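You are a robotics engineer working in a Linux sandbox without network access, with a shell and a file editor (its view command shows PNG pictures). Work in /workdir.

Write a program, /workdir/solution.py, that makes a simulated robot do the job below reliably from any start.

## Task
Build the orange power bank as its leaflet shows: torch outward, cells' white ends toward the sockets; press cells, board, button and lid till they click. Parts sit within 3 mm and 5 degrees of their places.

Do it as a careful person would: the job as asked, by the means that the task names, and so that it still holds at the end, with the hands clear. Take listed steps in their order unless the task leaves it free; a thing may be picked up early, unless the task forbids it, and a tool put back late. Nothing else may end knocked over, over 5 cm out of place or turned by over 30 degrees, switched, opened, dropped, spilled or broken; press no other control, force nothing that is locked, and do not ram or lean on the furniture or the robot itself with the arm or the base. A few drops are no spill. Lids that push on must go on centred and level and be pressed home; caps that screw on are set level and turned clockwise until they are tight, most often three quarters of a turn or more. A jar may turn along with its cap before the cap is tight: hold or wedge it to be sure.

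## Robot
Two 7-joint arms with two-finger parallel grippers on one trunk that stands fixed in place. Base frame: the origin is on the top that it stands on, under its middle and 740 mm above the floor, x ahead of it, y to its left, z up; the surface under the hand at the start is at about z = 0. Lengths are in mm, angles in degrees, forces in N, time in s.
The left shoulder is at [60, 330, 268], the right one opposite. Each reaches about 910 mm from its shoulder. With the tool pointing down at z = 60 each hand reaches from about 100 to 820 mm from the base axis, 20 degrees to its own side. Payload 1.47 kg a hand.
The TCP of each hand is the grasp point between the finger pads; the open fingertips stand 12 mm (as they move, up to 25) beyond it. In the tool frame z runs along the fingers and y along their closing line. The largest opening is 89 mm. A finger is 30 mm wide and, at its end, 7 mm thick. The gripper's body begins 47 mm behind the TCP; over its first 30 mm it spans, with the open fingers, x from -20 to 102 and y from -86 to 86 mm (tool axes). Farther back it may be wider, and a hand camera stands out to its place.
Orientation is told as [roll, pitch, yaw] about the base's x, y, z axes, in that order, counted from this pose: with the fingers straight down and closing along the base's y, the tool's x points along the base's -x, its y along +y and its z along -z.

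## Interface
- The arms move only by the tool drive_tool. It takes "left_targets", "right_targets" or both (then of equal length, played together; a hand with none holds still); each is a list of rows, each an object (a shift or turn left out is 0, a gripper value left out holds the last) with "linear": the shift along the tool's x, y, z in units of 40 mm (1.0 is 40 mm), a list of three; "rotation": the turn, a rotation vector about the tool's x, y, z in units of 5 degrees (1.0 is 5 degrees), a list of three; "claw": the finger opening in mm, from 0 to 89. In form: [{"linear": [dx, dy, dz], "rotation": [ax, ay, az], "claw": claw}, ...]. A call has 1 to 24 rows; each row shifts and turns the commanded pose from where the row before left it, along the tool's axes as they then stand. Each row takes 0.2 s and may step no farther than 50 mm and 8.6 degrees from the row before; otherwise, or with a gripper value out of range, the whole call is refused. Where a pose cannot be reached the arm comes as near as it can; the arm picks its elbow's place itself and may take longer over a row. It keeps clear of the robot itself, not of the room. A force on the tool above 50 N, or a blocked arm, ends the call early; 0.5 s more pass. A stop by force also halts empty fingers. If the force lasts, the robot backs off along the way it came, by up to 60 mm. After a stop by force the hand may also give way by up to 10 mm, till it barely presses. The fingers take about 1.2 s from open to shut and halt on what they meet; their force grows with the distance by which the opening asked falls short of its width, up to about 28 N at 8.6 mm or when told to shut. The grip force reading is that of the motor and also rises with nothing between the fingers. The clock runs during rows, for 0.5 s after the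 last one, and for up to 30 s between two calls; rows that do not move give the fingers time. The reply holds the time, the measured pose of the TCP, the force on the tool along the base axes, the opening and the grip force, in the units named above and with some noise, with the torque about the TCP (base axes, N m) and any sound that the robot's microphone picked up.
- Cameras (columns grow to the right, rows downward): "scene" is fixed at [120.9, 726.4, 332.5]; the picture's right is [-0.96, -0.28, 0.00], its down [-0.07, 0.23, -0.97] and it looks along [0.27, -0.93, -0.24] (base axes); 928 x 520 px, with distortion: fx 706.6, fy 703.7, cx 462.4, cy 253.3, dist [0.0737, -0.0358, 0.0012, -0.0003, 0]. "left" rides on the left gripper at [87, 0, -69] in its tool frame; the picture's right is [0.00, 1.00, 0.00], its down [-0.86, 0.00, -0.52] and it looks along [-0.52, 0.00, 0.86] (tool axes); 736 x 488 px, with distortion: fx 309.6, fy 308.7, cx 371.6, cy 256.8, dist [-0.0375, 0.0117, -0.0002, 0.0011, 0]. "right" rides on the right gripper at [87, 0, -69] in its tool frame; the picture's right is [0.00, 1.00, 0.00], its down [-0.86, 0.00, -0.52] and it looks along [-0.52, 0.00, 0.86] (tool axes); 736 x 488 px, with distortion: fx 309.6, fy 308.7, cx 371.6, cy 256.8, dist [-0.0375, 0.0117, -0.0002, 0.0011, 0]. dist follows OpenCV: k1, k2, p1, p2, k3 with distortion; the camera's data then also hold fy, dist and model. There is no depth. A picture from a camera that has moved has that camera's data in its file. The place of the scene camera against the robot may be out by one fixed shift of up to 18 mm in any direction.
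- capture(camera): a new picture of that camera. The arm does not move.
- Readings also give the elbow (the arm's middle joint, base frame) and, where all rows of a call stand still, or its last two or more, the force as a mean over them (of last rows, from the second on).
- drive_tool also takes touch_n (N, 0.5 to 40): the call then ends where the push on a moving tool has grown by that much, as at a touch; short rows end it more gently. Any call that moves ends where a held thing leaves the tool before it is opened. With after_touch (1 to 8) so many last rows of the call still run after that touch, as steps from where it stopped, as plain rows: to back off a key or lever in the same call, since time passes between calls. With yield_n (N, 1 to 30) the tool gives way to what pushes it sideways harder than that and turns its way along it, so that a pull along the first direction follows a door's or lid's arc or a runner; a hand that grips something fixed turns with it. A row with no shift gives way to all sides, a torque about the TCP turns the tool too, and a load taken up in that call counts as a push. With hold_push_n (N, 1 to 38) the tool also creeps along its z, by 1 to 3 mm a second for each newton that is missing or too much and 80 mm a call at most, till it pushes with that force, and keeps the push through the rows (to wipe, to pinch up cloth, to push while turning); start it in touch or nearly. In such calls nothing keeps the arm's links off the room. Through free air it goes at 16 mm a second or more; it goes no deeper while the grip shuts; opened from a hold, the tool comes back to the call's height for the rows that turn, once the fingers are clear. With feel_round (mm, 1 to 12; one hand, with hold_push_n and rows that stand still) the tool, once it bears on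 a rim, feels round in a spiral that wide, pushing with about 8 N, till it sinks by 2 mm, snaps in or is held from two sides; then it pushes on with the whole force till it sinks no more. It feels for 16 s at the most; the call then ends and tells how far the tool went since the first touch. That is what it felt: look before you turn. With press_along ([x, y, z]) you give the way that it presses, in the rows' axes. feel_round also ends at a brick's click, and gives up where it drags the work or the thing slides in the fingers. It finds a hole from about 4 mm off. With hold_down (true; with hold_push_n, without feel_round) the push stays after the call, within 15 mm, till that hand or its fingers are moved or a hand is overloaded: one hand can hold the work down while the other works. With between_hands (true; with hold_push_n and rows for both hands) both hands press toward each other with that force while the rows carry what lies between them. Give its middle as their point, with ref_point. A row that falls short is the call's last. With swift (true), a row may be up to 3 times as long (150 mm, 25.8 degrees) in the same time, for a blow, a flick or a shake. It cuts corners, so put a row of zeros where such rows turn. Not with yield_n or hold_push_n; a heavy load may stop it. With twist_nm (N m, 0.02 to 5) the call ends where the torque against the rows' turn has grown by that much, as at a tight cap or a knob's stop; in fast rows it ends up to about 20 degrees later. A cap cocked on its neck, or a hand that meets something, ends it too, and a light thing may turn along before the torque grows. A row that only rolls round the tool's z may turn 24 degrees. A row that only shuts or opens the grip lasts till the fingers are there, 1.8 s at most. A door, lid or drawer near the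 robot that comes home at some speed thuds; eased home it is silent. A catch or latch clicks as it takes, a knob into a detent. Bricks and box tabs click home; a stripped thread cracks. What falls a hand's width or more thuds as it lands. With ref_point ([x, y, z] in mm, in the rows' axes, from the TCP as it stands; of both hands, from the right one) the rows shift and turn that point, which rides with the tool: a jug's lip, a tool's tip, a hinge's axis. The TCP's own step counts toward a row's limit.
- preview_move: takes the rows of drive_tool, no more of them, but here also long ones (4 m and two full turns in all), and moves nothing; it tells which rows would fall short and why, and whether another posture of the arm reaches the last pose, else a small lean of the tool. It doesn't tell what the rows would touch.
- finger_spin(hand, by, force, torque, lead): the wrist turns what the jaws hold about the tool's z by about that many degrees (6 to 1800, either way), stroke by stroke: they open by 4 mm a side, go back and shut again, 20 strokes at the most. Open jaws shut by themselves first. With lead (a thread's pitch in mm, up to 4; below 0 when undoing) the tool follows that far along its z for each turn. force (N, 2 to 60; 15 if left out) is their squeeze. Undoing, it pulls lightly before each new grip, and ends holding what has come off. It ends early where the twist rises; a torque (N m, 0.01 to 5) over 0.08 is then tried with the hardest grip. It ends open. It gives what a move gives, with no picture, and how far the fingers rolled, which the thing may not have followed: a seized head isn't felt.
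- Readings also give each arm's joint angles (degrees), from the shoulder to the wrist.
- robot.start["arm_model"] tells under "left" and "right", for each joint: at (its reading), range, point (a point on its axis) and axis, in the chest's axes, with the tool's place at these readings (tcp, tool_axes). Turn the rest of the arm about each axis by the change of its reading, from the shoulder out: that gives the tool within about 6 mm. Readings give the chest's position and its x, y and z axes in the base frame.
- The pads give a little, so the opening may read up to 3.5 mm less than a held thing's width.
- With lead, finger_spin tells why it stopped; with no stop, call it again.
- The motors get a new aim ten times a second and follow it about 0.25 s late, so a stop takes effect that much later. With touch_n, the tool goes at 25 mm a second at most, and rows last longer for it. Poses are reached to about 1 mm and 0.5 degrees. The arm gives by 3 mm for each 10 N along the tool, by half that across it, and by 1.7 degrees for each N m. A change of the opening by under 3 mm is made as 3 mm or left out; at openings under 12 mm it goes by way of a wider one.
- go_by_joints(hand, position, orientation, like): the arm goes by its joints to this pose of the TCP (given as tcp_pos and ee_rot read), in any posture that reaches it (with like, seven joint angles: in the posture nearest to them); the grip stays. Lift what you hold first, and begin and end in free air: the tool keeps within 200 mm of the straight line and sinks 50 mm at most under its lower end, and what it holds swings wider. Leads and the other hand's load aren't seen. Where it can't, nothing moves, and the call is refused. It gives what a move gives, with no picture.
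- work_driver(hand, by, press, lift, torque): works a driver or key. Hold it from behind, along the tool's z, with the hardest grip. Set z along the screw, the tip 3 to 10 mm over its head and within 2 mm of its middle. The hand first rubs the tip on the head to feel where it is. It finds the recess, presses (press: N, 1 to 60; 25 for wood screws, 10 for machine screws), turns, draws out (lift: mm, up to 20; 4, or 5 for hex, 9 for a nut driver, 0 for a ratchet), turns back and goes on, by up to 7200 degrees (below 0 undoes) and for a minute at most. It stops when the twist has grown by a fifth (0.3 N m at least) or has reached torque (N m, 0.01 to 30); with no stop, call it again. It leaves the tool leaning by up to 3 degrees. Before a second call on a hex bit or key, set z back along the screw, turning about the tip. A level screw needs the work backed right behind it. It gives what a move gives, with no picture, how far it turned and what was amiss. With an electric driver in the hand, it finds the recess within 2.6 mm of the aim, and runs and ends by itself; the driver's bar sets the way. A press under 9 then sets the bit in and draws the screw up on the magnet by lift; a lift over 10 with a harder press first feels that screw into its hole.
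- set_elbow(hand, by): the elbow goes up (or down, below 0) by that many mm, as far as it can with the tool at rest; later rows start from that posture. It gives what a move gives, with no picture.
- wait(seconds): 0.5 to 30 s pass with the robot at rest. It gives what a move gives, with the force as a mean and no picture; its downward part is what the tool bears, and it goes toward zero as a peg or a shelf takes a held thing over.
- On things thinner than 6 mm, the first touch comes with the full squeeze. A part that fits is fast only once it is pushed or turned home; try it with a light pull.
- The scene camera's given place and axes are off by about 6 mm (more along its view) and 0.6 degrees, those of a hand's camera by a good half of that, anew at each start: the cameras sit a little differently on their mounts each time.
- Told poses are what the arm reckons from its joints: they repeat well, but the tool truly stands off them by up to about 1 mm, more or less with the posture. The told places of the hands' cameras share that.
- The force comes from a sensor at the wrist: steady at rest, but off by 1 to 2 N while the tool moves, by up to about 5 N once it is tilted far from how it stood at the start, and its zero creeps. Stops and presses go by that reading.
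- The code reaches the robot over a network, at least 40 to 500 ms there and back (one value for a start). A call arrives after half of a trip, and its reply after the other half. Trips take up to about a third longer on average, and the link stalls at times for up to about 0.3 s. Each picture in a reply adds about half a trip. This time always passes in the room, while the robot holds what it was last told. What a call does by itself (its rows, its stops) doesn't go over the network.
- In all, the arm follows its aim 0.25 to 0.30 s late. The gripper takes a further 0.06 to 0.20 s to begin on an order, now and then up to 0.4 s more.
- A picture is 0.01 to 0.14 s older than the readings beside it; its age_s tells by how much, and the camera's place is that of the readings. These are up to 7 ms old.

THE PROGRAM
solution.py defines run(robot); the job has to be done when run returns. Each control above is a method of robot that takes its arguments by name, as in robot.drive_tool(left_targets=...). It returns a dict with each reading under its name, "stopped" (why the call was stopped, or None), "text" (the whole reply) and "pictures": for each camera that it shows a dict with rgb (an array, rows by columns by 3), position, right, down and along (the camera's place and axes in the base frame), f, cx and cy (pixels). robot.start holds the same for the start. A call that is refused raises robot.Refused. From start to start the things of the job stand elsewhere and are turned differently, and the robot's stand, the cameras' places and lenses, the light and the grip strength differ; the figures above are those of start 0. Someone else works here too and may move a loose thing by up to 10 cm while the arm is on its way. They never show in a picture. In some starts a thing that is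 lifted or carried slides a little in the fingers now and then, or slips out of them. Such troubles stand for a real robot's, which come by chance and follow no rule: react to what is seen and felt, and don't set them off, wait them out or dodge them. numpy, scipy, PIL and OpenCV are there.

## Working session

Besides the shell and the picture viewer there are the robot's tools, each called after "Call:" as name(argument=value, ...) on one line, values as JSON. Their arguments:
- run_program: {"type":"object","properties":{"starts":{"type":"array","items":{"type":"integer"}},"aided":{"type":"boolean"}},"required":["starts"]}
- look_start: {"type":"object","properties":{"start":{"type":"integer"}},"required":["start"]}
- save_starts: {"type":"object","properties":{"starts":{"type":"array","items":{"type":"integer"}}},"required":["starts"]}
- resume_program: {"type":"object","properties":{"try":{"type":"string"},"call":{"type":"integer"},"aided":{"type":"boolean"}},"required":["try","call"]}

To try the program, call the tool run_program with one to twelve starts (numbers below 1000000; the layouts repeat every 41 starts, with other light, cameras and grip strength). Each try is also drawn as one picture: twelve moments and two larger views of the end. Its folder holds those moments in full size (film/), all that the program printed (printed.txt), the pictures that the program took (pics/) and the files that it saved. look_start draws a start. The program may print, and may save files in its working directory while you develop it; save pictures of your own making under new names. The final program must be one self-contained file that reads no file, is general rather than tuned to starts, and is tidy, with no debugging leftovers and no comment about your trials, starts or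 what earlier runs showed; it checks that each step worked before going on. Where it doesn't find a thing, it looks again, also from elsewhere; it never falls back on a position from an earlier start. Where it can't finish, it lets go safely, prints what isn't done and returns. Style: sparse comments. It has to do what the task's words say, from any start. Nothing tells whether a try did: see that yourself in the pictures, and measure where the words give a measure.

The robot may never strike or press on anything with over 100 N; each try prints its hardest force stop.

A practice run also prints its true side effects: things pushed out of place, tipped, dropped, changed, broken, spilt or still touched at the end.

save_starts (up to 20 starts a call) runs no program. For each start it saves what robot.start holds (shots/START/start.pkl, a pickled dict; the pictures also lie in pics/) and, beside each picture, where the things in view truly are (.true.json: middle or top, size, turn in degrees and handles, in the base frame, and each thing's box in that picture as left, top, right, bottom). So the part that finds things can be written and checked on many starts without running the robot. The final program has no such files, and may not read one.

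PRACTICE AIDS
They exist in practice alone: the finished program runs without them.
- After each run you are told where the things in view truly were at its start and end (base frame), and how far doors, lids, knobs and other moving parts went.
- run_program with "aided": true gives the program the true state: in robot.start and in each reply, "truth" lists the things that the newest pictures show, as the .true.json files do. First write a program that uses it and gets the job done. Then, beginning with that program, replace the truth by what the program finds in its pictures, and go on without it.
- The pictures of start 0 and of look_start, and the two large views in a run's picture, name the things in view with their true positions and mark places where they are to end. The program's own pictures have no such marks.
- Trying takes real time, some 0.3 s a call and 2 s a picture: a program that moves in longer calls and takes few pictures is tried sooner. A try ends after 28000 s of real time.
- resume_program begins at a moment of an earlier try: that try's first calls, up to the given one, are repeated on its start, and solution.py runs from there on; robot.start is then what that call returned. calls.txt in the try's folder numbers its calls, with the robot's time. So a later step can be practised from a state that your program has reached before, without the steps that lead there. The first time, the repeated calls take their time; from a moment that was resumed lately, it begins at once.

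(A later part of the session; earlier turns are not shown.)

```bash
cd /workdir && cat src/f_job.py | head -420
```

```text
# ---------------------------------------------------------------- the job

HOVER = 42.0
SURVEYS = [(340, [(290, 320), (290, 120), (320, 520)]), (270, [(200, 480), (370, 400), (200, 250), (370, 170)])]
SQUEEZE = {"pad": 4.5}
SIDE_VIEWS = [(-55, 42), (-25, 45), (10, 45), (-55, 0), (35, 0)]
LID_VIEWS = [(-10, 80), (-45, 76), (25, 76), (-10, 68), (-70, 68), (50, 68)]
Reach = collections.namedtuple("Reach", "cost pose posture opening lift")
NO_REACH = Reach(np.inf, None, None, None, None)
Plan = collections.namedtuple("Plan", "cost hand thing grasp pick put")


def finger_room(tool, opening, things, heights=(0, 5, 10, 16)):
    """The least gap that the fingers keep to the table and to these things as they come down to a pose."""
    fingers = finger_shape(round(opening))
    points = apply(tool @ FINGER_SEAT, np.vstack([fingers.points[::2], fingers.hull[-32:]]))
    gap = points[:, 2].min()
    balls = BALLS[BALLS[:, 0] == 7]
    points = np.vstack([points + h * UP for h in heights] + [apply(tool, balls[:, 1:4])])
    radii = np.r_[np.zeros(len(points) - len(balls)), balls[:, 4] + 2]
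    for thing in things:
        if norm(thing.pose[:2, 3] - tool[:2, 3]) < 240:
            gap = min(gap, (thing.shape.distance(apply(inv(thing.pose), points)) - radii).min())
    return gap


def least_lift(kind, tool, opening, things):
    """How far over its place a part has to be let go so that the fingers can open."""
    lifts = np.arange(0, 13.5 if kind == "cell" else 2.5, 0.5)
    return next((h for h in lifts if finger_room(raised(tool, h), opening, things, (0, 3)) > 0.3), np.inf)


def level(pose):
    return flat(*pose[:3, 3], yaw_of(pose))


class Builder(Arms):
    def __init__(self, robot):
        start = robot.start
        shots = [Shot(start["pictures"][h], start[h + "_tcp_pos"], start[h + "_width"], NOMINAL_MOUNT) for h in HANDS]
        super().__init__(robot, Room(np.array(mat_corner(shots)) - [6, 0]))
        self.mount = {}
        self.hand = "left"
        self.shell = None
        self.todo = list(STEPS)
        self.loose, self.fitted, self.rests = [], [], {}
        self.lost, self.misread, self.barred = {}, [], []
        self.stale, self.clicks_before = True, 0

    def built(self):
        return [Thing(thing.kind, self.shell.pose @ thing.pose) for thing in self.fitted]

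    def around(self, but=None):
        things = self.loose + list(self.rests.values()) + FIXTURES + [self.shell]
        return [thing for thing in things + (self.built() if but is not self.shell else []) if thing is not but]

    def held(self, shot):
        return [Thing(self.load.thing.kind, shot.tool @ self.load.offset)] if self.load else []

    # ------------------------------------------------------------ looking

    def look(self, hand):
        self.read(self.robot.wait(seconds=0.5))
        picture = self.robot.capture(camera=hand)["pictures"][hand]
        shot = Shot(picture, self.pose(hand)[:3, 3], self.width(hand), self.mount.get(hand, NOMINAL_MOUNT))
        shot.blinds = [(finger_shape(round(shot.opening)), shot.tool @ FINGER_SEAT, 1.0)]
        return shot

    def calibrate(self, hand):
        """Finds how the camera sits on the hand from where it sees the fingers."""
        views = []
        for opening in (89, 50, 15):
            self.claw(hand, opening)
            shot = self.look(hand)
            shot.camera, shot.blinds = NOMINAL_MOUNT, []
            views.append((shot, finger_shape(shot.opening)))
        seat, _ = fit(views, FINGER_SEAT, [4, 3, 4, 0.4, 0.4, 0.4])
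        seat, share = fit(views, seat, [1, 1, 1, 0.3, 0.3, 0.3], False)
        self.note("calibrated", hand, share, untwist(inv(FINGER_SEAT) @ seat))
        if share < 0.6:
            raise Trouble("the %s camera does not see its fingers" % hand)
        self.mount[hand] = FINGER_SEAT @ inv(seat) @ NOMINAL_MOUNT

    def view_from(self, x, y, height, hands=HANDS):
        """Pictures (one, or none if it is out of reach) from over this point of the table."""
        options = []
        for hand in [self.load.hand] if self.load else hands:
            for yaw, lean in itertools.product((0, 180, 90, -90), (28, 16)):
                tool = down(0, 0, 0, yaw) @ frame(rot=turn_about(1, lean))
                camera = tool @ NOMINAL_MOUNT
                tool[:3, 3] = np.array([x, y, 0]) + camera[:3, 2] * height / camera[2, 2] - camera[:3, 3]
                cost, chain = choose_posture(self.room, hand, [tool], PARKED[other(hand)], self.bulk(hand), self.joints(hand), 4.0)
                if chain:
                    options.append((cost + 30 * (hand != self.hand) + 30 * (yaw % 180 != 0) - lean, hand, chain[0]))
        for _, hand, posture in sorted(options, key=lambda option: option[0])[:3]:
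            try:
                self.go(hand, posture)
            except Barred:
                continue
            if not self.load:
                self.claw(hand, 0)
            shot = self.look(hand)
            return [shot.among(FIXTURES + self.held(shot), 2.0)]
        return []

    def wanted(self):
        """The parts still to be fitted that are not in a hand."""
        return collections.Counter(kind for kind, _ in self.todo) - collections.Counter([self.load.thing.part] if self.load else [])

    def lacking(self):
        return self.wanted() - collections.Counter(thing.part for thing in self.loose)

    def survey(self):
        """Looks the table over for the shell and for the parts that are still to be fitted."""
        self.rise(self.hand)
        shots = []
        for part, side in itertools.product(set(self.lost) & set(self.wanted()), SIDES):
            shots += self.view_from(self.lost[part][0, 3], self.lost[part][1, 3] + 60 * side, 220)
        for height, spots in SURVEYS:
            for x, y in spots:
                shots += self.view_from(x, self.room.mat_right + y, height)
            for _ in range(2):
                gap = Chart(shots, self.room).gap()
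                shots += [] if gap is None else self.view_from(min(gap[0], self.room.front - 110), gap[1], height)
            if self.shell is None:
                self.room = Room(np.array(mat_corner(shots)) - [5, 0])
            seen = self.take_stock(Chart(shots, self.room), thorough=height == SURVEYS[-1][0])
            self.note("stock", len(shots), int(seen), dict(self.lacking()))
            if seen and not self.lacking():
                break
        if self.shell is None:
            raise Trouble("the shell is not to be seen")
        self.stale = False

    def take_stock(self, chart, thorough):
        """Brings the things' poses up to date and tells whether the shell was seen."""
        wanted = self.wanted() - collections.Counter({part: 2 for part in self.lost if part not in ("cell", "lid")})
        shells, self.loose = find_as_laid_out(chart, self.fitted, wanted, self.rests)
        self.shell = shells[0] if shells else self.shell
        if self.shell is None:
            return False
        for thing in self.loose:
            thing.stray = thing.part in self.lost
        for thing, placed in zip(list(self.fitted), self.built()):
            if thing.kind == "pad" and shells:
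                pose, share = chart.measure("pad", placed.pose)
                self.note("padcheck", "pad", placed.pose, pose, share)
                if share < 0.45 or norm((pose - placed.pose)[:2, 3]) > 2.5:
                    self.fitted.remove(thing)
                    self.todo.insert(0, ("pad", thing.pose))
                    self.lost["pad"] = placed.pose
        for part in list(self.lacking().elements()):
            slots = [rest.pose @ RACK[part] for rest in self.rests.values() if rest.kind == "plate rest" and part in RACK]
            slots += [self.shell.pose @ seat for kind, seat in self.todo if kind == part and part in RACK]
            if thorough or part in self.lost:
                self.loose += chart.hunt(part, self.lost.get(part, self.shell.pose), self.around(), self.misread, slots)
        return bool(shells)

    def side_looks(self, hand, shifts, count):
        """Pictures from beside the place where the hand hovers, one from each side at most."""
        home, shots, sides = self.aim[hand], [], set()
        ahead = unit(np.cross(home[:3, 1], -UP))
        for (along, across), side in itertools.product(shifts, SIDES):
            goal = frame(along * ahead + side * across * np.cross(-UP, ahead)) @ home
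            if len(shots) < count and side not in sides and self.open_line(hand, goal):
                self.line(hand, goal, 25)
                shots.append(self.look(hand))
                self.line(hand, home, 25)
                sides.add(side)
        return shots

    def sight(self, hand, thing):
        """Measures a loose part from the hovering hand."""
        shots = self.side_looks(hand, SIDE_VIEWS, 1 + (thing.part in SLOTS or thing.stray)) + [self.look(hand)]
        shots = [shot.among(self.around(thing) + (self.built() if thing is self.shell else [])) for shot in shots]
        sigma = thing.play(3, 2 if thing.kind == "cell" or thing.stray else 1.5, 3)
        views = [(shot, thing.shape) for shot in shots]
        pose, share = fit(views, thing.pose, sigma)
        self.note("sight", thing.kind, thing.pose, pose, share)
        rivals = []
        if thing.kind == "torch plate":
            self.note("lens", "", lens_glow(shots, pose), lens_glow(shots, pose @ HALF_TURN))
            rivals = [(pose @ HALF_TURN, lens_glow(shots, pose @ HALF_TURN) - lens_glow(shots, pose) - 0.08)]
        elif thing.kind == "lying button":
            misfits = [sum(outline_misfit(shot, ROUND_TOPPED, T) for shot in shots) for T in (pose, pose @ HALF_TURN)]
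            rivals = [(pose @ HALF_TURN, misfits[0] - misfits[1] - 0.05)]
            self.note("ends", thing.kind, misfits[0], misfits[1])
        elif thing.kind in ("cell", "board", "lid", *FALLEN):
            pattern = Pattern([Thing(thing.kind, np.eye(4))])
            merit = share + pattern.match(shots, pose) + 0.1 * (thing.kind not in FALLEN)
            fits = [fit(views, pose @ turn, sigma) for turn in [HALF_TURN] + MISTAKES.get(thing.kind, [])]
            rivals = [(turned, rival + pattern.match(shots, turned) - merit) for turned, rival in fits if rival > 0.5]
            self.note("way", thing.kind, merit, [round(lead, 2) for _, lead in rivals])
        for turned, lead in rivals:
            if lead > 0:
                thing.pose = turned if thing.stray else level(turned)
                raise Barred("the %s lies the other way round" % thing.part)
        if share < (0.65 if thing.part == "button" else 0.5):
            raise Missing("the %s is not where it was" % thing.part)
        thing.pose = level(pose) if thing.kind in SLOTS or (thing.kind in FALLEN and tilt_of(pose) < 3.5) else pose

    def sight_shell(self, shots, doubt, cover=()):
        """Measures the shell; once it is full, together with the parts that stand out of it."""
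        built = self.built()
        views = [(shot.among(built + self.held(shot) + list(cover), 1.0), self.shell.shape) for shot in shots]
        for thing, placed in zip(self.fitted, built):
            if len(built) > 10 and (thing.kind in SLOTS or thing.kind == "button"):
                others = [t for t in built if t is not placed] + [self.shell]
                shape = Shape([solid.moved(thing.pose) for solid in thing.shape.solids], 3.0)
                views += [(shot.among(others + self.held(shot), 0.4), shape) for shot in shots]
        pose, share = fit(views, self.shell.pose, [doubt, doubt, 0.8, 0.1, 0.1, doubt / 2])
        for shift in (-6, 6) if share < 0.87 else ():
            rival, rival_share = fit(views, self.shell.pose @ flat(shift, 0), [3, 3, 0.8, 0.1, 0.1, 1.5])
            if rival_share > share + 0.06:
                pose, share = rival, rival_share
        self.note("shell", "", self.shell.pose, pose, share)
        if share < 0.6:
            raise Missing("the shell is not where it was")
        self.shell.pose = level(pose)

    def sight_load(self, shot):
        """Measures how the part sits between the fingers."""
        load = self.load
        guess = shot.tool @ load.offset
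        closing = np.abs(load.offset[1, :3])
        for doubt in (1.5, 4):
            pose, share = fit([(shot, load.thing.shape)], guess, doubt * np.r_[1.02 - closing, 0.03 + 1.4 * closing])
            self.note("load", load.thing.kind, guess, pose, share)
            if share > 0.65:
                if norm(apply(pose, load.thing.shape.corners) - apply(guess, load.thing.shape.corners)).max() > MANNERS[load.thing.kind].slide:
                    load.offset = inv(shot.tool) @ pose
                    self.note("slid", load.thing.kind)
                return
        if share < 0.35 and load.thing.kind not in SLOTS:
            raise Stuck("the %s sits badly in the fingers" % load.thing.kind)

    # ------------------------------------------------------------ planning

    def is_barred(self, hand, tool):
        return any(h == hand and norm(untwist(inv(T) @ tool)) < 6 for h, T in self.barred)

    def posture(self, hand, tool, opening, near):
        if self.is_barred(hand, tool):
            return np.inf, None
        cost, chain = choose_posture(self.room, hand, [raised(tool, HOVER), tool], PARKED[other(hand)], finger_balls(opening), near, 4.0)
        return cost, chain and chain[0]

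    def reach_part(self, hand, thing, grasp):
        best, things = NO_REACH, self.around(thing)
        for twin, price in twins_of(thing.kind):
            pose = thing.pose @ twin
            tool = pose @ grasp.pose
            gap, opening = max((min(finger_room(tool, w, things), 3) + w / 100, w)
                               for w in (max(grasp.width + slack, 14) for slack in ((7,) if grasp.probe else (12, 6))))
            gap = min(gap, finger_room(tool, grasp.width, things, (0,)) + 1) if thing.stray else gap
            if price < best.cost and gap > 1.2 - 0.3 * grasp.probe:
                cost, posture = self.posture(hand, tool, opening, self.joints(hand))
                cost += price + 8 * max(0, 3 - gap) + 80 * max(0, 1.2 - gap) + 120 * grasp.probe * max(0, abs(tool[2, 1]) - 0.05)
                if cost < best.cost:
                    best = Reach(cost, pose, posture, opening, 0)
        return best

    def reach_place(self, hand, places, thing, hold, width, near):
        """The easiest of some (pose, price) places for a part held with the tool at this pose in its frame."""
        best, opening, things = NO_REACH, max(width + 4.5, 12), self.around(thing)
        for pose, price in places:
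            tool = pose @ hold
            lift = least_lift(thing.kind, tool, opening, things)
            price += 3 * lift + 14 * max(0, lift - 6.5)
            if price < best.cost:
                cost, posture = self.posture(hand, tool, opening, near)
                if cost + price < best.cost:
                    best = Reach(cost + price, pose, posture, opening, lift)
        return best

    def seats(self, kind, seat):
        return [(self.shell.pose @ seat @ twin, price) for twin, price in twins_of(kind)[:1 if kind == "button" else None]]

    def plan(self, things, places, direct=True):
        best = Plan(np.inf, *[None] * 5)
        for grasp in sorted(grasps_of(things[0].kind), key=lambda g: g.price) if places else ():
            for hand, thing in itertools.product(HANDS, things):
                apart = self.shell.shape.distance(apply(inv(self.shell.pose) @ thing.pose, thing.shape.corners)).min()
                price = grasp.price + 15 * (hand != self.hand) + np.clip(apart, 0, 30)
                if price < best.cost and (grasp.direct or not direct):
                    pick = self.reach_part(hand, thing, grasp)
                    if price + pick.cost < best.cost:
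                        put = self.reach_place(hand, places, thing, grasp.pose, grasp.width, pick.posture)
                        if price + pick.cost + put.cost < best.cost:
                            best = Plan(price + pick.cost + put.cost, hand, thing, grasp, pick, put)
        return best

    def is_free(self, thing, pose, gap):
        outline = apply(pose, thing.shape.points[::3])
        return (outline[:, 0].max() < self.room.front and outline[:, 1].min() > self.room.mat_right
                and all(t.shape.distance(apply(inv(t.pose), outline)).min() > gap for t in self.around(thing)))

    def free_spots(self, thing):
        """Places on the table, nearest to the shell first, where a part would lie well apart from all else."""
        grid = level_grid(0, (200, self.room.front - 90), self.room.mat_right + np.array([100, 540]), 25).reshape(-1, 3)
        for x, y, _ in grid[np.argsort(norm(grid - self.shell.pose[:3, 3]))]:
            poses = [flat(x, y, RESTING.get(thing.kind, 0), yaw_of(self.shell.pose) + a) for a in (0, 180, 90, 270)]
            poses = [T for T in poses if self.is_free(thing, T, 24)]
            if poses:
                yield poses

    def is_handy(self, pose, limit=100):
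        """Whether every seat can be reached with an upright hand if the shell stands like this."""
        for kind, seat in sorted(self.todo, key=lambda step: -abs(step[1][0, 3])):
            tools = [(hand, pose @ seat @ twin @ grasp.pose, grasp.width + 5) for hand in HANDS for grasp in grasps_of(kind)
                     for twin, price in twins_of(kind)[:2 if kind == "pad" else 1] if grasp.direct and grasp.price == 0]
            if not any(self.posture(hand, tool, opening, None)[0] < limit for hand, tool, opening in tools):
                return False
        return True

    def is_easy(self, thing):
        return any(self.reach_part(hand, thing, grasp).cost < 90 for grasp in grasps_of(thing.kind) if grasp.direct for hand in HANDS)

    def order_lanes(self):
        """Leaves that lane of a bay for last over which the hand can lean more easily."""
        def effort(step):
            pose = self.shell.pose @ step[1] @ frame(rot=turn_about(0, -LEAN * np.sign(step[1][1, 3])))
            return min(self.posture(hand, pose @ grasp.pose, 23, None)[0] for hand in HANDS for grasp in grasps_of("cell") if grasp.direct)

        self.todo[:2] = sorted(self.todo[:2], key=effort, reverse=True)

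    # ------------------------------------------------------------ handling

    def go(self, hand, posture):
        if np.abs(self.joints(other(hand)) - PARKED[other(hand)]).max() > 6:
            self.travel(other(hand), PARKED[other(hand)])
        self.hand = hand
        self.travel(hand, posture)
        if hand not in self.mount:
            self.calibrate(hand)

    def make_ready(self, hand, opening):
        if hand not in self.mount:
            self.view_from(330, self.room.mat_right + 280, 300, [hand])
        self.claw(hand, opening)

    def hover(self, hand, posture, tool):
        try:
            self.go(hand, posture)
            if not self.open_line(hand, tool):
                raise Barred("the %s hand cannot come down there" % hand)
        except Barred:
            self.barred.append((hand, tool))
            raise

    def take(self, plan):
        hand, thing, grasp = plan.hand, plan.thing, plan.grasp
        thing.pose = plan.pick.pose
        self.make_ready(hand, plan.pick.opening)
        self.hover(hand, plan.pick.posture, thing.pose @ grasp.pose)
        self.claw(hand, plan.pick.opening)
        seen = False
        try:
            self.sight(hand, thing)
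            seen = True
            offset = self.grip(hand, thing, grasp, plan.pick.opening)
        except Missing:
            self.lost[thing.part] = thing.pose
            self.misread.append((thing, 0.06 if seen else 0.2))
            raise
        self.loose = [t for t in self.loose if t is not thing]
        self.load = Load(hand, thing, grasp, offset, self.width(hand))
        self.line(hand, raised(self.aim[hand], 18), 4)
        self.line(hand, raised(self.aim[hand], HOVER - 18))

    def grip(self, hand, thing, grasp, opening):
        """Shuts the hovering hand on a part and returns the part's pose in the tool's frame."""
        goal = thing.pose @ grasp.pose
        if thing.stray and finger_room(goal, opening, self.around(thing)) < -0.25 * grasp.probe:
            raise Barred("the fingers have no room beside the %s" % thing.part)
        self.line(hand, raised(goal, 22))
        if not self.line_up(hand, raised(goal, 0.4 * grasp.probe), (3, 0.8 if thing.kind in SLOTS else 2), 5):
            self.barred.append((hand, goal))
            self.line(hand, raised(goal, HOVER))
            raise Missing("the fingers met something on their way to the %s" % thing.part)
        growth = (tip_of(opening) - tip_of(grasp.width)) * goal[2, 2]
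        if grasp.probe and self.line(hand, raised(goal, -grasp.probe - growth), 0.8, rest=1, touch_n=3):
            self.note("table", thing.kind, goal, self.pose(hand), self.force(hand))
            self.line(hand, raised(self.aim[hand], growth - 0.2), rest=1)
        offset = inv(self.pose(hand)) @ thing.pose
        offset[1, 3], offset[:3, :3] = inv(grasp.pose)[1, 3], grasp.pose[:3, :3].T
        for _ in range(3):
            if not self.drive(hand, [{"claw": max(grasp.width - SQUEEZE.get(thing.kind, 9), 0)}, {}, {}]):
                break
        self.note("shut", thing.kind, goal, self.pose(hand), (self.width(hand), self.state[hand + "_grasp_force"], self.force(hand)))
        if abs(self.width(hand) - grasp.width + (2 if thing.kind == "pad" else 0.7)) > min(2, 0.5 * grasp.width):
            self.barred.append((hand, goal))
            self.claw(hand, opening)
            self.line(hand, raised(goal, HOVER))
            raise Missing("the fingers did not close on the %s" % thing.part)
        return offset

    def release(self, opening):
        hand, self.load = self.load.hand, None
        for _ in range(2):
            if not self.drive(hand, [{"claw": float(opening)}, {}, {}]):
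                break
        self.line(hand, raised(self.aim[hand], 14), 4)
        self.line(hand, raised(self.aim[hand], HOVER - 14))

    def line_up(self, hand, goal, leeway, touch=4):
        """Comes down to a pose, and again if the joints' friction leaves the tool beside it. Tells whether it came freely."""
        aim = goal
        for tries_left in range(3, -1, -1):
            if self.line(hand, aim, 3, rest=1, touch_n=touch):
                return False
            if (np.abs(self.stray(hand, goal)) < leeway).all() or not tries_left:
                return True
            aim = frame(0.7 * (goal - self.pose(hand))[:3, 3] * [1, 1, 0]) @ aim
            self.line(hand, raised(aim, 4), 4)

    def lower(self, goal, entry, stop):
        """Lowers the load till it touches, or to a height over the goal; a plate feels for its slot. Returns the height."""
```

```bash
cd /workdir && cat src/f_job.py | tail -n +421
```

```text
        hand = self.load.hand
        if self.line_up(hand, raised(goal, entry), 0.45):
            self.line(hand, raised(self.aim[hand], stop - entry), 1.2, touch_n=4)
        if self.load.thing.kind in SLOTS and self.pose(hand)[2, 3] > goal[2, 3] + 3.5:
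            self.note("feel", self.load.thing.kind, goal, self.pose(hand), 0)
            self.drive(hand, [{}, {}], hold_push_n=6, feel_round=3, press_along=(-UP @ goal[:3, :3]).tolist())
            self.aim[hand] = self.pose(hand)
        self.note("down", self.load.thing.kind, goal, self.pose(hand), stop)
        return self.pose(hand)[2, 3] - goal[2, 3]

    def set_down(self, put):
        load = self.load
        goal = put.pose @ inv(load.offset)
        self.hover(load.hand, put.posture, goal)
        self.line(load.hand, raised(goal, 22))
        self.lower(goal, 14, put.lift or -4)
        if load.thing.kind == "shell":
            self.shell.pose = put.pose
        else:
            self.loose.append(load.thing.put_at(put.pose))
        self.release(max(load.grasp.width + 8, 14))

    def put_back(self):
        """Sets the load down where it came from, or else on a free spot."""
        load = self.load
        self.rise(load.hand)
        for poses in itertools.islice(itertools.chain([[load.thing.pose]] * (not load.thing.stray), self.free_spots(load.thing)), 20):
            places = [(pose, 0) for pose in poses]
            put = self.reach_place(load.hand, places, load.thing, inv(load.offset), load.grasp.width, self.joints(load.hand))
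            if put.posture is not None:
                with contextlib.suppress(Barred):
                    return self.set_down(put)
        raise Trouble("the %s cannot be set down" % load.thing.kind)

    def relay(self, things, stand=False):
        """Brings one of these parts to a spot where it is easier to take, standing it up if asked. Tells whether it could."""
        first = things[0]
        for poses in itertools.islice(self.free_spots(first), 0, 60, 3):
            poses = [pose @ first.standing() for pose in poses] if stand else poses
            plan = self.plan(things, [(pose, 0) for pose in poses if self.is_easy(first.put_at(pose))], direct=stand)
            self.note("plan", "relay" + " up" * stand, plan)
            if plan.hand:
                self.take(plan)
                self.set_down(plan.put)
                return True
        return False

    def shift_shell(self):
        """Moves the shell, as little as will do, to where all its seats can be reached."""
        moves = itertools.product(range(-140, 141, 20), range(-140, 141, 20), range(-90, 91, 15))
        moves = sorted(moves, key=lambda move: np.hypot(*move[:2]) + 1.5 * abs(move[2]))[1:]
        for gap, (dx, dy, turn) in itertools.product((28, 13), moves):
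            pose = frame((dx, dy, 0)) @ self.shell.pose @ flat(0, 0, 0, turn)
            if self.is_free(self.shell, pose, gap) and self.is_handy(pose, 45):
                plan = self.plan([self.shell], [(pose, 0)])
                self.note("plan", "shell %d %d %d" % (dx, dy, turn), plan)
                if plan.hand:
                    self.take(plan)
                    self.set_down(plan.put)
                    return True
        return False

    def shove(self, thing):
        """Pushes a part toward free room with the shut fingers, so that a standing plate falls over. Tells whether it could."""
        things, corners, standing = self.around(thing), apply(thing.pose, thing.shape.corners), thing.kind in SLOTS
        x, y, z = (corners.min(0) + corners.max(0)) / 2
        for far, turn in itertools.product((22, 38, 55), (0, 180, 90, 270, 45, 135, 225, 315)[:2 if standing else None]):
            way = flat(x, y, 2 * z - 7 if standing else max(z - 1.5, 0.5), yaw_of(thing.pose) + turn)
            start, push = way @ flat(apply(inv(way), corners)[:, 0].min() - 12, 0, 0, 90), way[:3, 0] * far
            if not self.is_free(thing, frame(push) @ thing.pose, 10):
                continue
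            tool = self.point_at(start, [grasp for grasp in POINTING if all(
                finger_room(frame(part * push + UP) @ start @ grasp.pose, 0, things) > 1 for part in (0, 0.5, 1))])
            if tool is not None:
                hand = self.hand
                self.line(hand, raised(tool, 25))
                if self.line(hand, tool, 2, rest=1, touch_n=3):
                    self.line(hand, raised(self.aim[hand], 1))
                self.line(hand, frame(push + 3 * unit(push)) @ self.aim[hand], 2.5, touch_n=8)
                self.line(hand, frame(-5 * unit(push)) @ self.aim[hand], 3)
                self.line(hand, raised(self.aim[hand], HOVER), 8)
                self.lost[thing.part] = frame(push) @ thing.pose
                return True
        return False

    def fetch(self, kind, seat):
        for _ in range(5):
            things = [thing for thing in self.loose if thing.part == kind]
            in_the_way = [thing for thing in things if beneath(self.shell, apply(thing.pose, thing.shape.points[::5]), 0).any()]
            things = in_the_way or things
            if not things:
                raise Missing("no %s is to be seen" % kind)
            first = things[0]
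            slotted = first.kind in SLOTS and any(beneath(t, first.pose[None, :3, 3], 0)[0] for t in (self.shell, *self.rests.values()))
            if first.kind in SLOTS and first.stray and not slotted and self.shove(first):
                raise Missing("the %s had to be laid over to show which way is up" % kind)
            if first.kind in FALLEN:
                moved = (not first.stray and self.relay(things, stand=True)) or self.relay(things)
            elif kind == "lid" and in_the_way and first.stray and self.relay(things):
                raise Missing("the lid has lain on the pads")
            elif kind == "pad" and tilt_of(first.pose) > 6 and self.relay(things):
                moved = True
            else:
                plan = self.plan(things, self.seats(kind, seat))
                self.note("plan", kind, plan)
                if plan.hand:
                    return self.take(plan)
                moved = self.relay(things) if self.is_handy(self.shell.pose) else self.shift_shell()
            if not moved:
                if not slotted and self.shove(first):
                    raise Missing("the %s had to be pushed clear" % kind)
                break
        self.barred.clear()
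        raise Missing("the %s cannot be brought to its place" % kind)

    def insert(self, kind, seat):
        load, manner = self.load, MANNERS[kind]
        if load.thing.kind != kind or not load.grasp.direct:
            raise Stuck("the %s was on its way to the table" % load.thing.part)
        hand = load.hand
        put = self.reach_place(hand, self.seats(kind, seat), load.thing, inv(load.offset), load.grasp.width, self.joints(hand))
        if put.posture is None:
            raise Stuck("the %s cannot be put in as it is held" % kind)
        seat = inv(self.shell.pose) @ put.pose
        self.hover(hand, put.posture, raised(put.pose @ inv(load.offset), put.lift))
        for i, nudge in enumerate(manner.nudges):
            if i % 3 == 0 or kind == "lid":
                self.line(hand, raised(self.shell.pose @ seat @ inv(load.offset), HOVER), 8)
                shots = self.side_looks(hand, LID_VIEWS, 2) if kind == "lid" else []
                shot = self.look(hand)
                self.sight_load(shot)
                self.sight_shell(shots + [shot], 2.5)
            if kind != "lid":
                self.line(hand, raised(self.shell.pose @ seat @ inv(load.offset), 24 if kind == "cell" else 17), 8)
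                self.sight_shell([self.look(hand)], 2.5 if i else 1)
            goal = self.shell.pose @ seat @ flat(*nudge) @ inv(load.offset)
            lift = min(least_lift(kind, goal, put.opening, self.around()), put.lift + 4) if kind == "cell" else put.lift
            entry = max(lift, manner.entry) + 2.5
            height = self.lower(goal, entry, lift or -1.5 * (kind != "pad"))
            if kind in SLOTS:
                if -1.7 < height < manner.proud and abs(self.stray(hand, goal)[1]) < 3.3:
                    self.line(hand, raised(self.aim[hand], 1))
                    return self.release(put.opening)
            elif height < max(manner.proud, lift + 1.2) or (kind == "cell" and i > 4 and height < entry):
                return self.release(put.opening)
            self.line(hand, raised(self.aim[hand], max(entry - height, 0) + 3), 4)
        raise Stuck("the %s does not go into its place" % kind)

    def check(self, kind, seat):
        """Looks whether the part sits in its place."""
        hand = self.hand
        self.claw(hand, 30 if kind in SLOTS else 60)
        shot = self.look(hand)
        if kind != "lid":
            self.sight_shell([shot], 2.5, [Thing(kind, self.shell.pose @ seat)])
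        views = [(shot.among([self.shell] + self.built()), SHAPES[kind])]
        place, turns = self.shell.pose @ seat, {"cell": (0.02, 1, 1.5), "button": (0.02, 0.02, 0.02)}.get(kind, (1, 1, 1.5))
        pose, share = fit(views, place, np.r_[2, 2, 0.7, turns])
        self.note("check", kind, place, pose, share)
        self.note("paint", kind, Pattern([Thing(kind, np.eye(4))]).match([views[0][0]], pose))
        if share < 0.45:
            self.lost[kind] = place
            raise Missing("the %s is not in its place" % kind)
        if norm((pose - place)[:2, 3]) > MANNERS[kind].leeway or abs(wrap(yaw_of(pose) - yaw_of(place))) > 3.5:
            self.loose.append(Thing(kind, level(pose), kind not in SLOTS))
            raise Barred("the %s lies askew" % kind)

    def unhook(self, seat, tool):
        """Wipes the fingertips in over both ends of a cell's bay, so that an end that lies on a rib drops in."""
        for side in SIDES:
            start, end = (frame(self.shell.pose[:3, :3] @ (side * x, 0, 4)) @ tool for x in (53, 39))
            self.line(self.hand, raised(tool, 16))
            if self.open_line(self.hand, start):
                self.line(self.hand, raised(start, 12))
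                if not self.line(self.hand, start, 2, touch_n=3):
                    self.line(self.hand, end, 1.5, touch_n=6)
                self.line(self.hand, raised(self.aim[self.hand], 12), 4)
        self.line(self.hand, raised(tool, HOVER))
        self.check("cell", seat)

    def point_at(self, spot, grasps):
        """Brings a shut hand over a spot, held in the easiest of these ways, and returns the tool's pose on the spot."""
        options = [(*self.posture(hand, spot @ grasp.pose, 0, self.joints(hand)), hand, grasp) for hand in HANDS for grasp in grasps]
        for _, posture, hand, grasp in sorted((o for o in options if o[1] is not None), key=lambda o: o[0] + o[3].price):
            with contextlib.suppress(Barred):
                self.make_ready(hand, 0)
                self.hover(hand, posture, spot @ grasp.pose)
                return spot @ grasp.pose
        return None

    def poise(self, spot):
        """Readies a shut hand for pressing on a spot of the shell and returns the tool's pose there."""
        for tool in (spot @ grasp.pose for grasp in POINTING):
            if norm(untwist(inv(self.aim[self.hand]) @ tool)[3:]) < 30 and self.open_line(self.hand, tool):
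                self.claw(self.hand, 0)
                return tool
        tool, before = self.point_at(spot, POINTING), self.shell.pose
        if tool is None:
            raise Trouble("no hand reaches the spot to be pressed")
        self.sight_shell([self.look(self.hand)], 2.5)
        return self.shell.pose @ inv(before) @ tool

    def press(self, kind, seat):
        """Presses a part with the shut fingers till it clicks."""
        clicks = self.clicks_before
        for spot in PRESS_SPOTS.get(kind, ()):
            if self.clicks > clicks:
                return
            goal = self.poise(self.shell.pose @ seat @ frame(spot))
            hand = self.hand
            self.line(hand, raised(goal, 20))
            if not self.line(hand, raised(goal, 10), 4, touch_n=3):
                self.line(hand, raised(goal, -3), 1.2, touch_n=3)
            self.note("touch", kind, goal, self.pose(hand), self.force(hand))
            height = self.pose(hand)[2, 3] - goal[2, 3]
            if kind == "cell" and spot[0] == 0 and height > 2.5:
                self.unhook(seat, goal)
                continue
            if kind != "cell" and height > 4.5:
                self.line(hand, raised(goal, HOVER), 8)
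                break
            for _ in range(16):
                force = self.force(hand)
                if self.clicks > clicks or force[2] > 45 or self.pose(hand)[2, 3] < goal[2, 3] - 4.5:
                    break
                aside = ((goal - self.pose(hand))[:3, 3] + 0.15 * force) * [1, 1, 0]
                self.line(hand, frame(0.5 * aside - min(2.5, (49 - force[2]) / 3.5) * UP) @ self.aim[hand], 1.3, rest=1)
            self.note("pressed", kind, goal, self.pose(hand), (self.force(hand), self.clicks - clicks))
            self.line(hand, raised(goal, 6), 4)
            self.line(hand, raised(goal, HOVER))
        if kind in PRESS_SPOTS and self.clicks == clicks:
            self.loose.append(Thing(kind, self.shell.pose @ seat, True))
            raise Barred("the %s does not click" % kind)

    def fallen_home(self):
        """Whether a part that is due lies in a seat already; that step is then brought forward."""
        for (i, (kind, seat)), thing in itertools.product(enumerate(self.todo), self.loose):
            off = inv(self.shell.pose @ seat) @ thing.pose
            askew = abs(wrap(yaw_of(off), {"pad": 180, "button": 1}.get(kind, 360)))
            if (kind == thing.kind == self.todo[0][0] != "lid" and norm(off[:2, 3]) < MANNERS[kind].leeway
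                    and off[2, 3] < MANNERS[kind].proud and askew < 4):
                self.todo.insert(0, self.todo.pop(i))
                self.loose.remove(thing)
                return True
        return False

    def advance(self, trouble):
        """Fits the next part, after making up for the last trouble."""
        if isinstance(trouble, Stuck):
            self.put_back()
        at_home = False
        if self.stale:
            self.survey()
            at_home = not self.load and self.fallen_home()
        if not (self.fitted or self.load or at_home or self.is_handy(self.shell.pose)):
            self.shift_shell()
        if not (self.load or at_home) and self.todo[0][0] == "cell" and self.wanted()["cell"] % 2 == 0:
            self.order_lanes()
        kind, seat = self.todo[0]
        if at_home:
            tool = self.poise(self.shell.pose @ seat @ frame((0, 0, 10)))
            self.line(self.hand, raised(tool, HOVER))
        else:
            if not self.load:
                self.fetch(kind, seat)
            self.clicks_before = self.clicks
            self.insert(kind, seat)
        self.check(kind, seat)
        self.press(kind, seat)
        self.fitted.append(Thing(*self.todo.pop(0)))
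        self.clicks_before = self.clicks

    def build(self):
        trouble, setbacks = None, collections.Counter()
        while self.todo:
            try:
                self.advance(trouble)
                trouble = None
            except (Barred, Missing, Slipped, Stuck) as error:
                trouble = error
                self.note("again", trouble)
                self.stale |= not isinstance(error, Barred)
                setbacks[len(self.todo)] += 1 if isinstance(error, Barred) else 2
                if setbacks[len(self.todo)] > 20:
                    raise
                if isinstance(error, Slipped):
                    self.lost[error.part] = error.pose
                    self.read(self.robot.wait(seconds=1.5))
        self.travel(self.hand, PARKED[self.hand])
```

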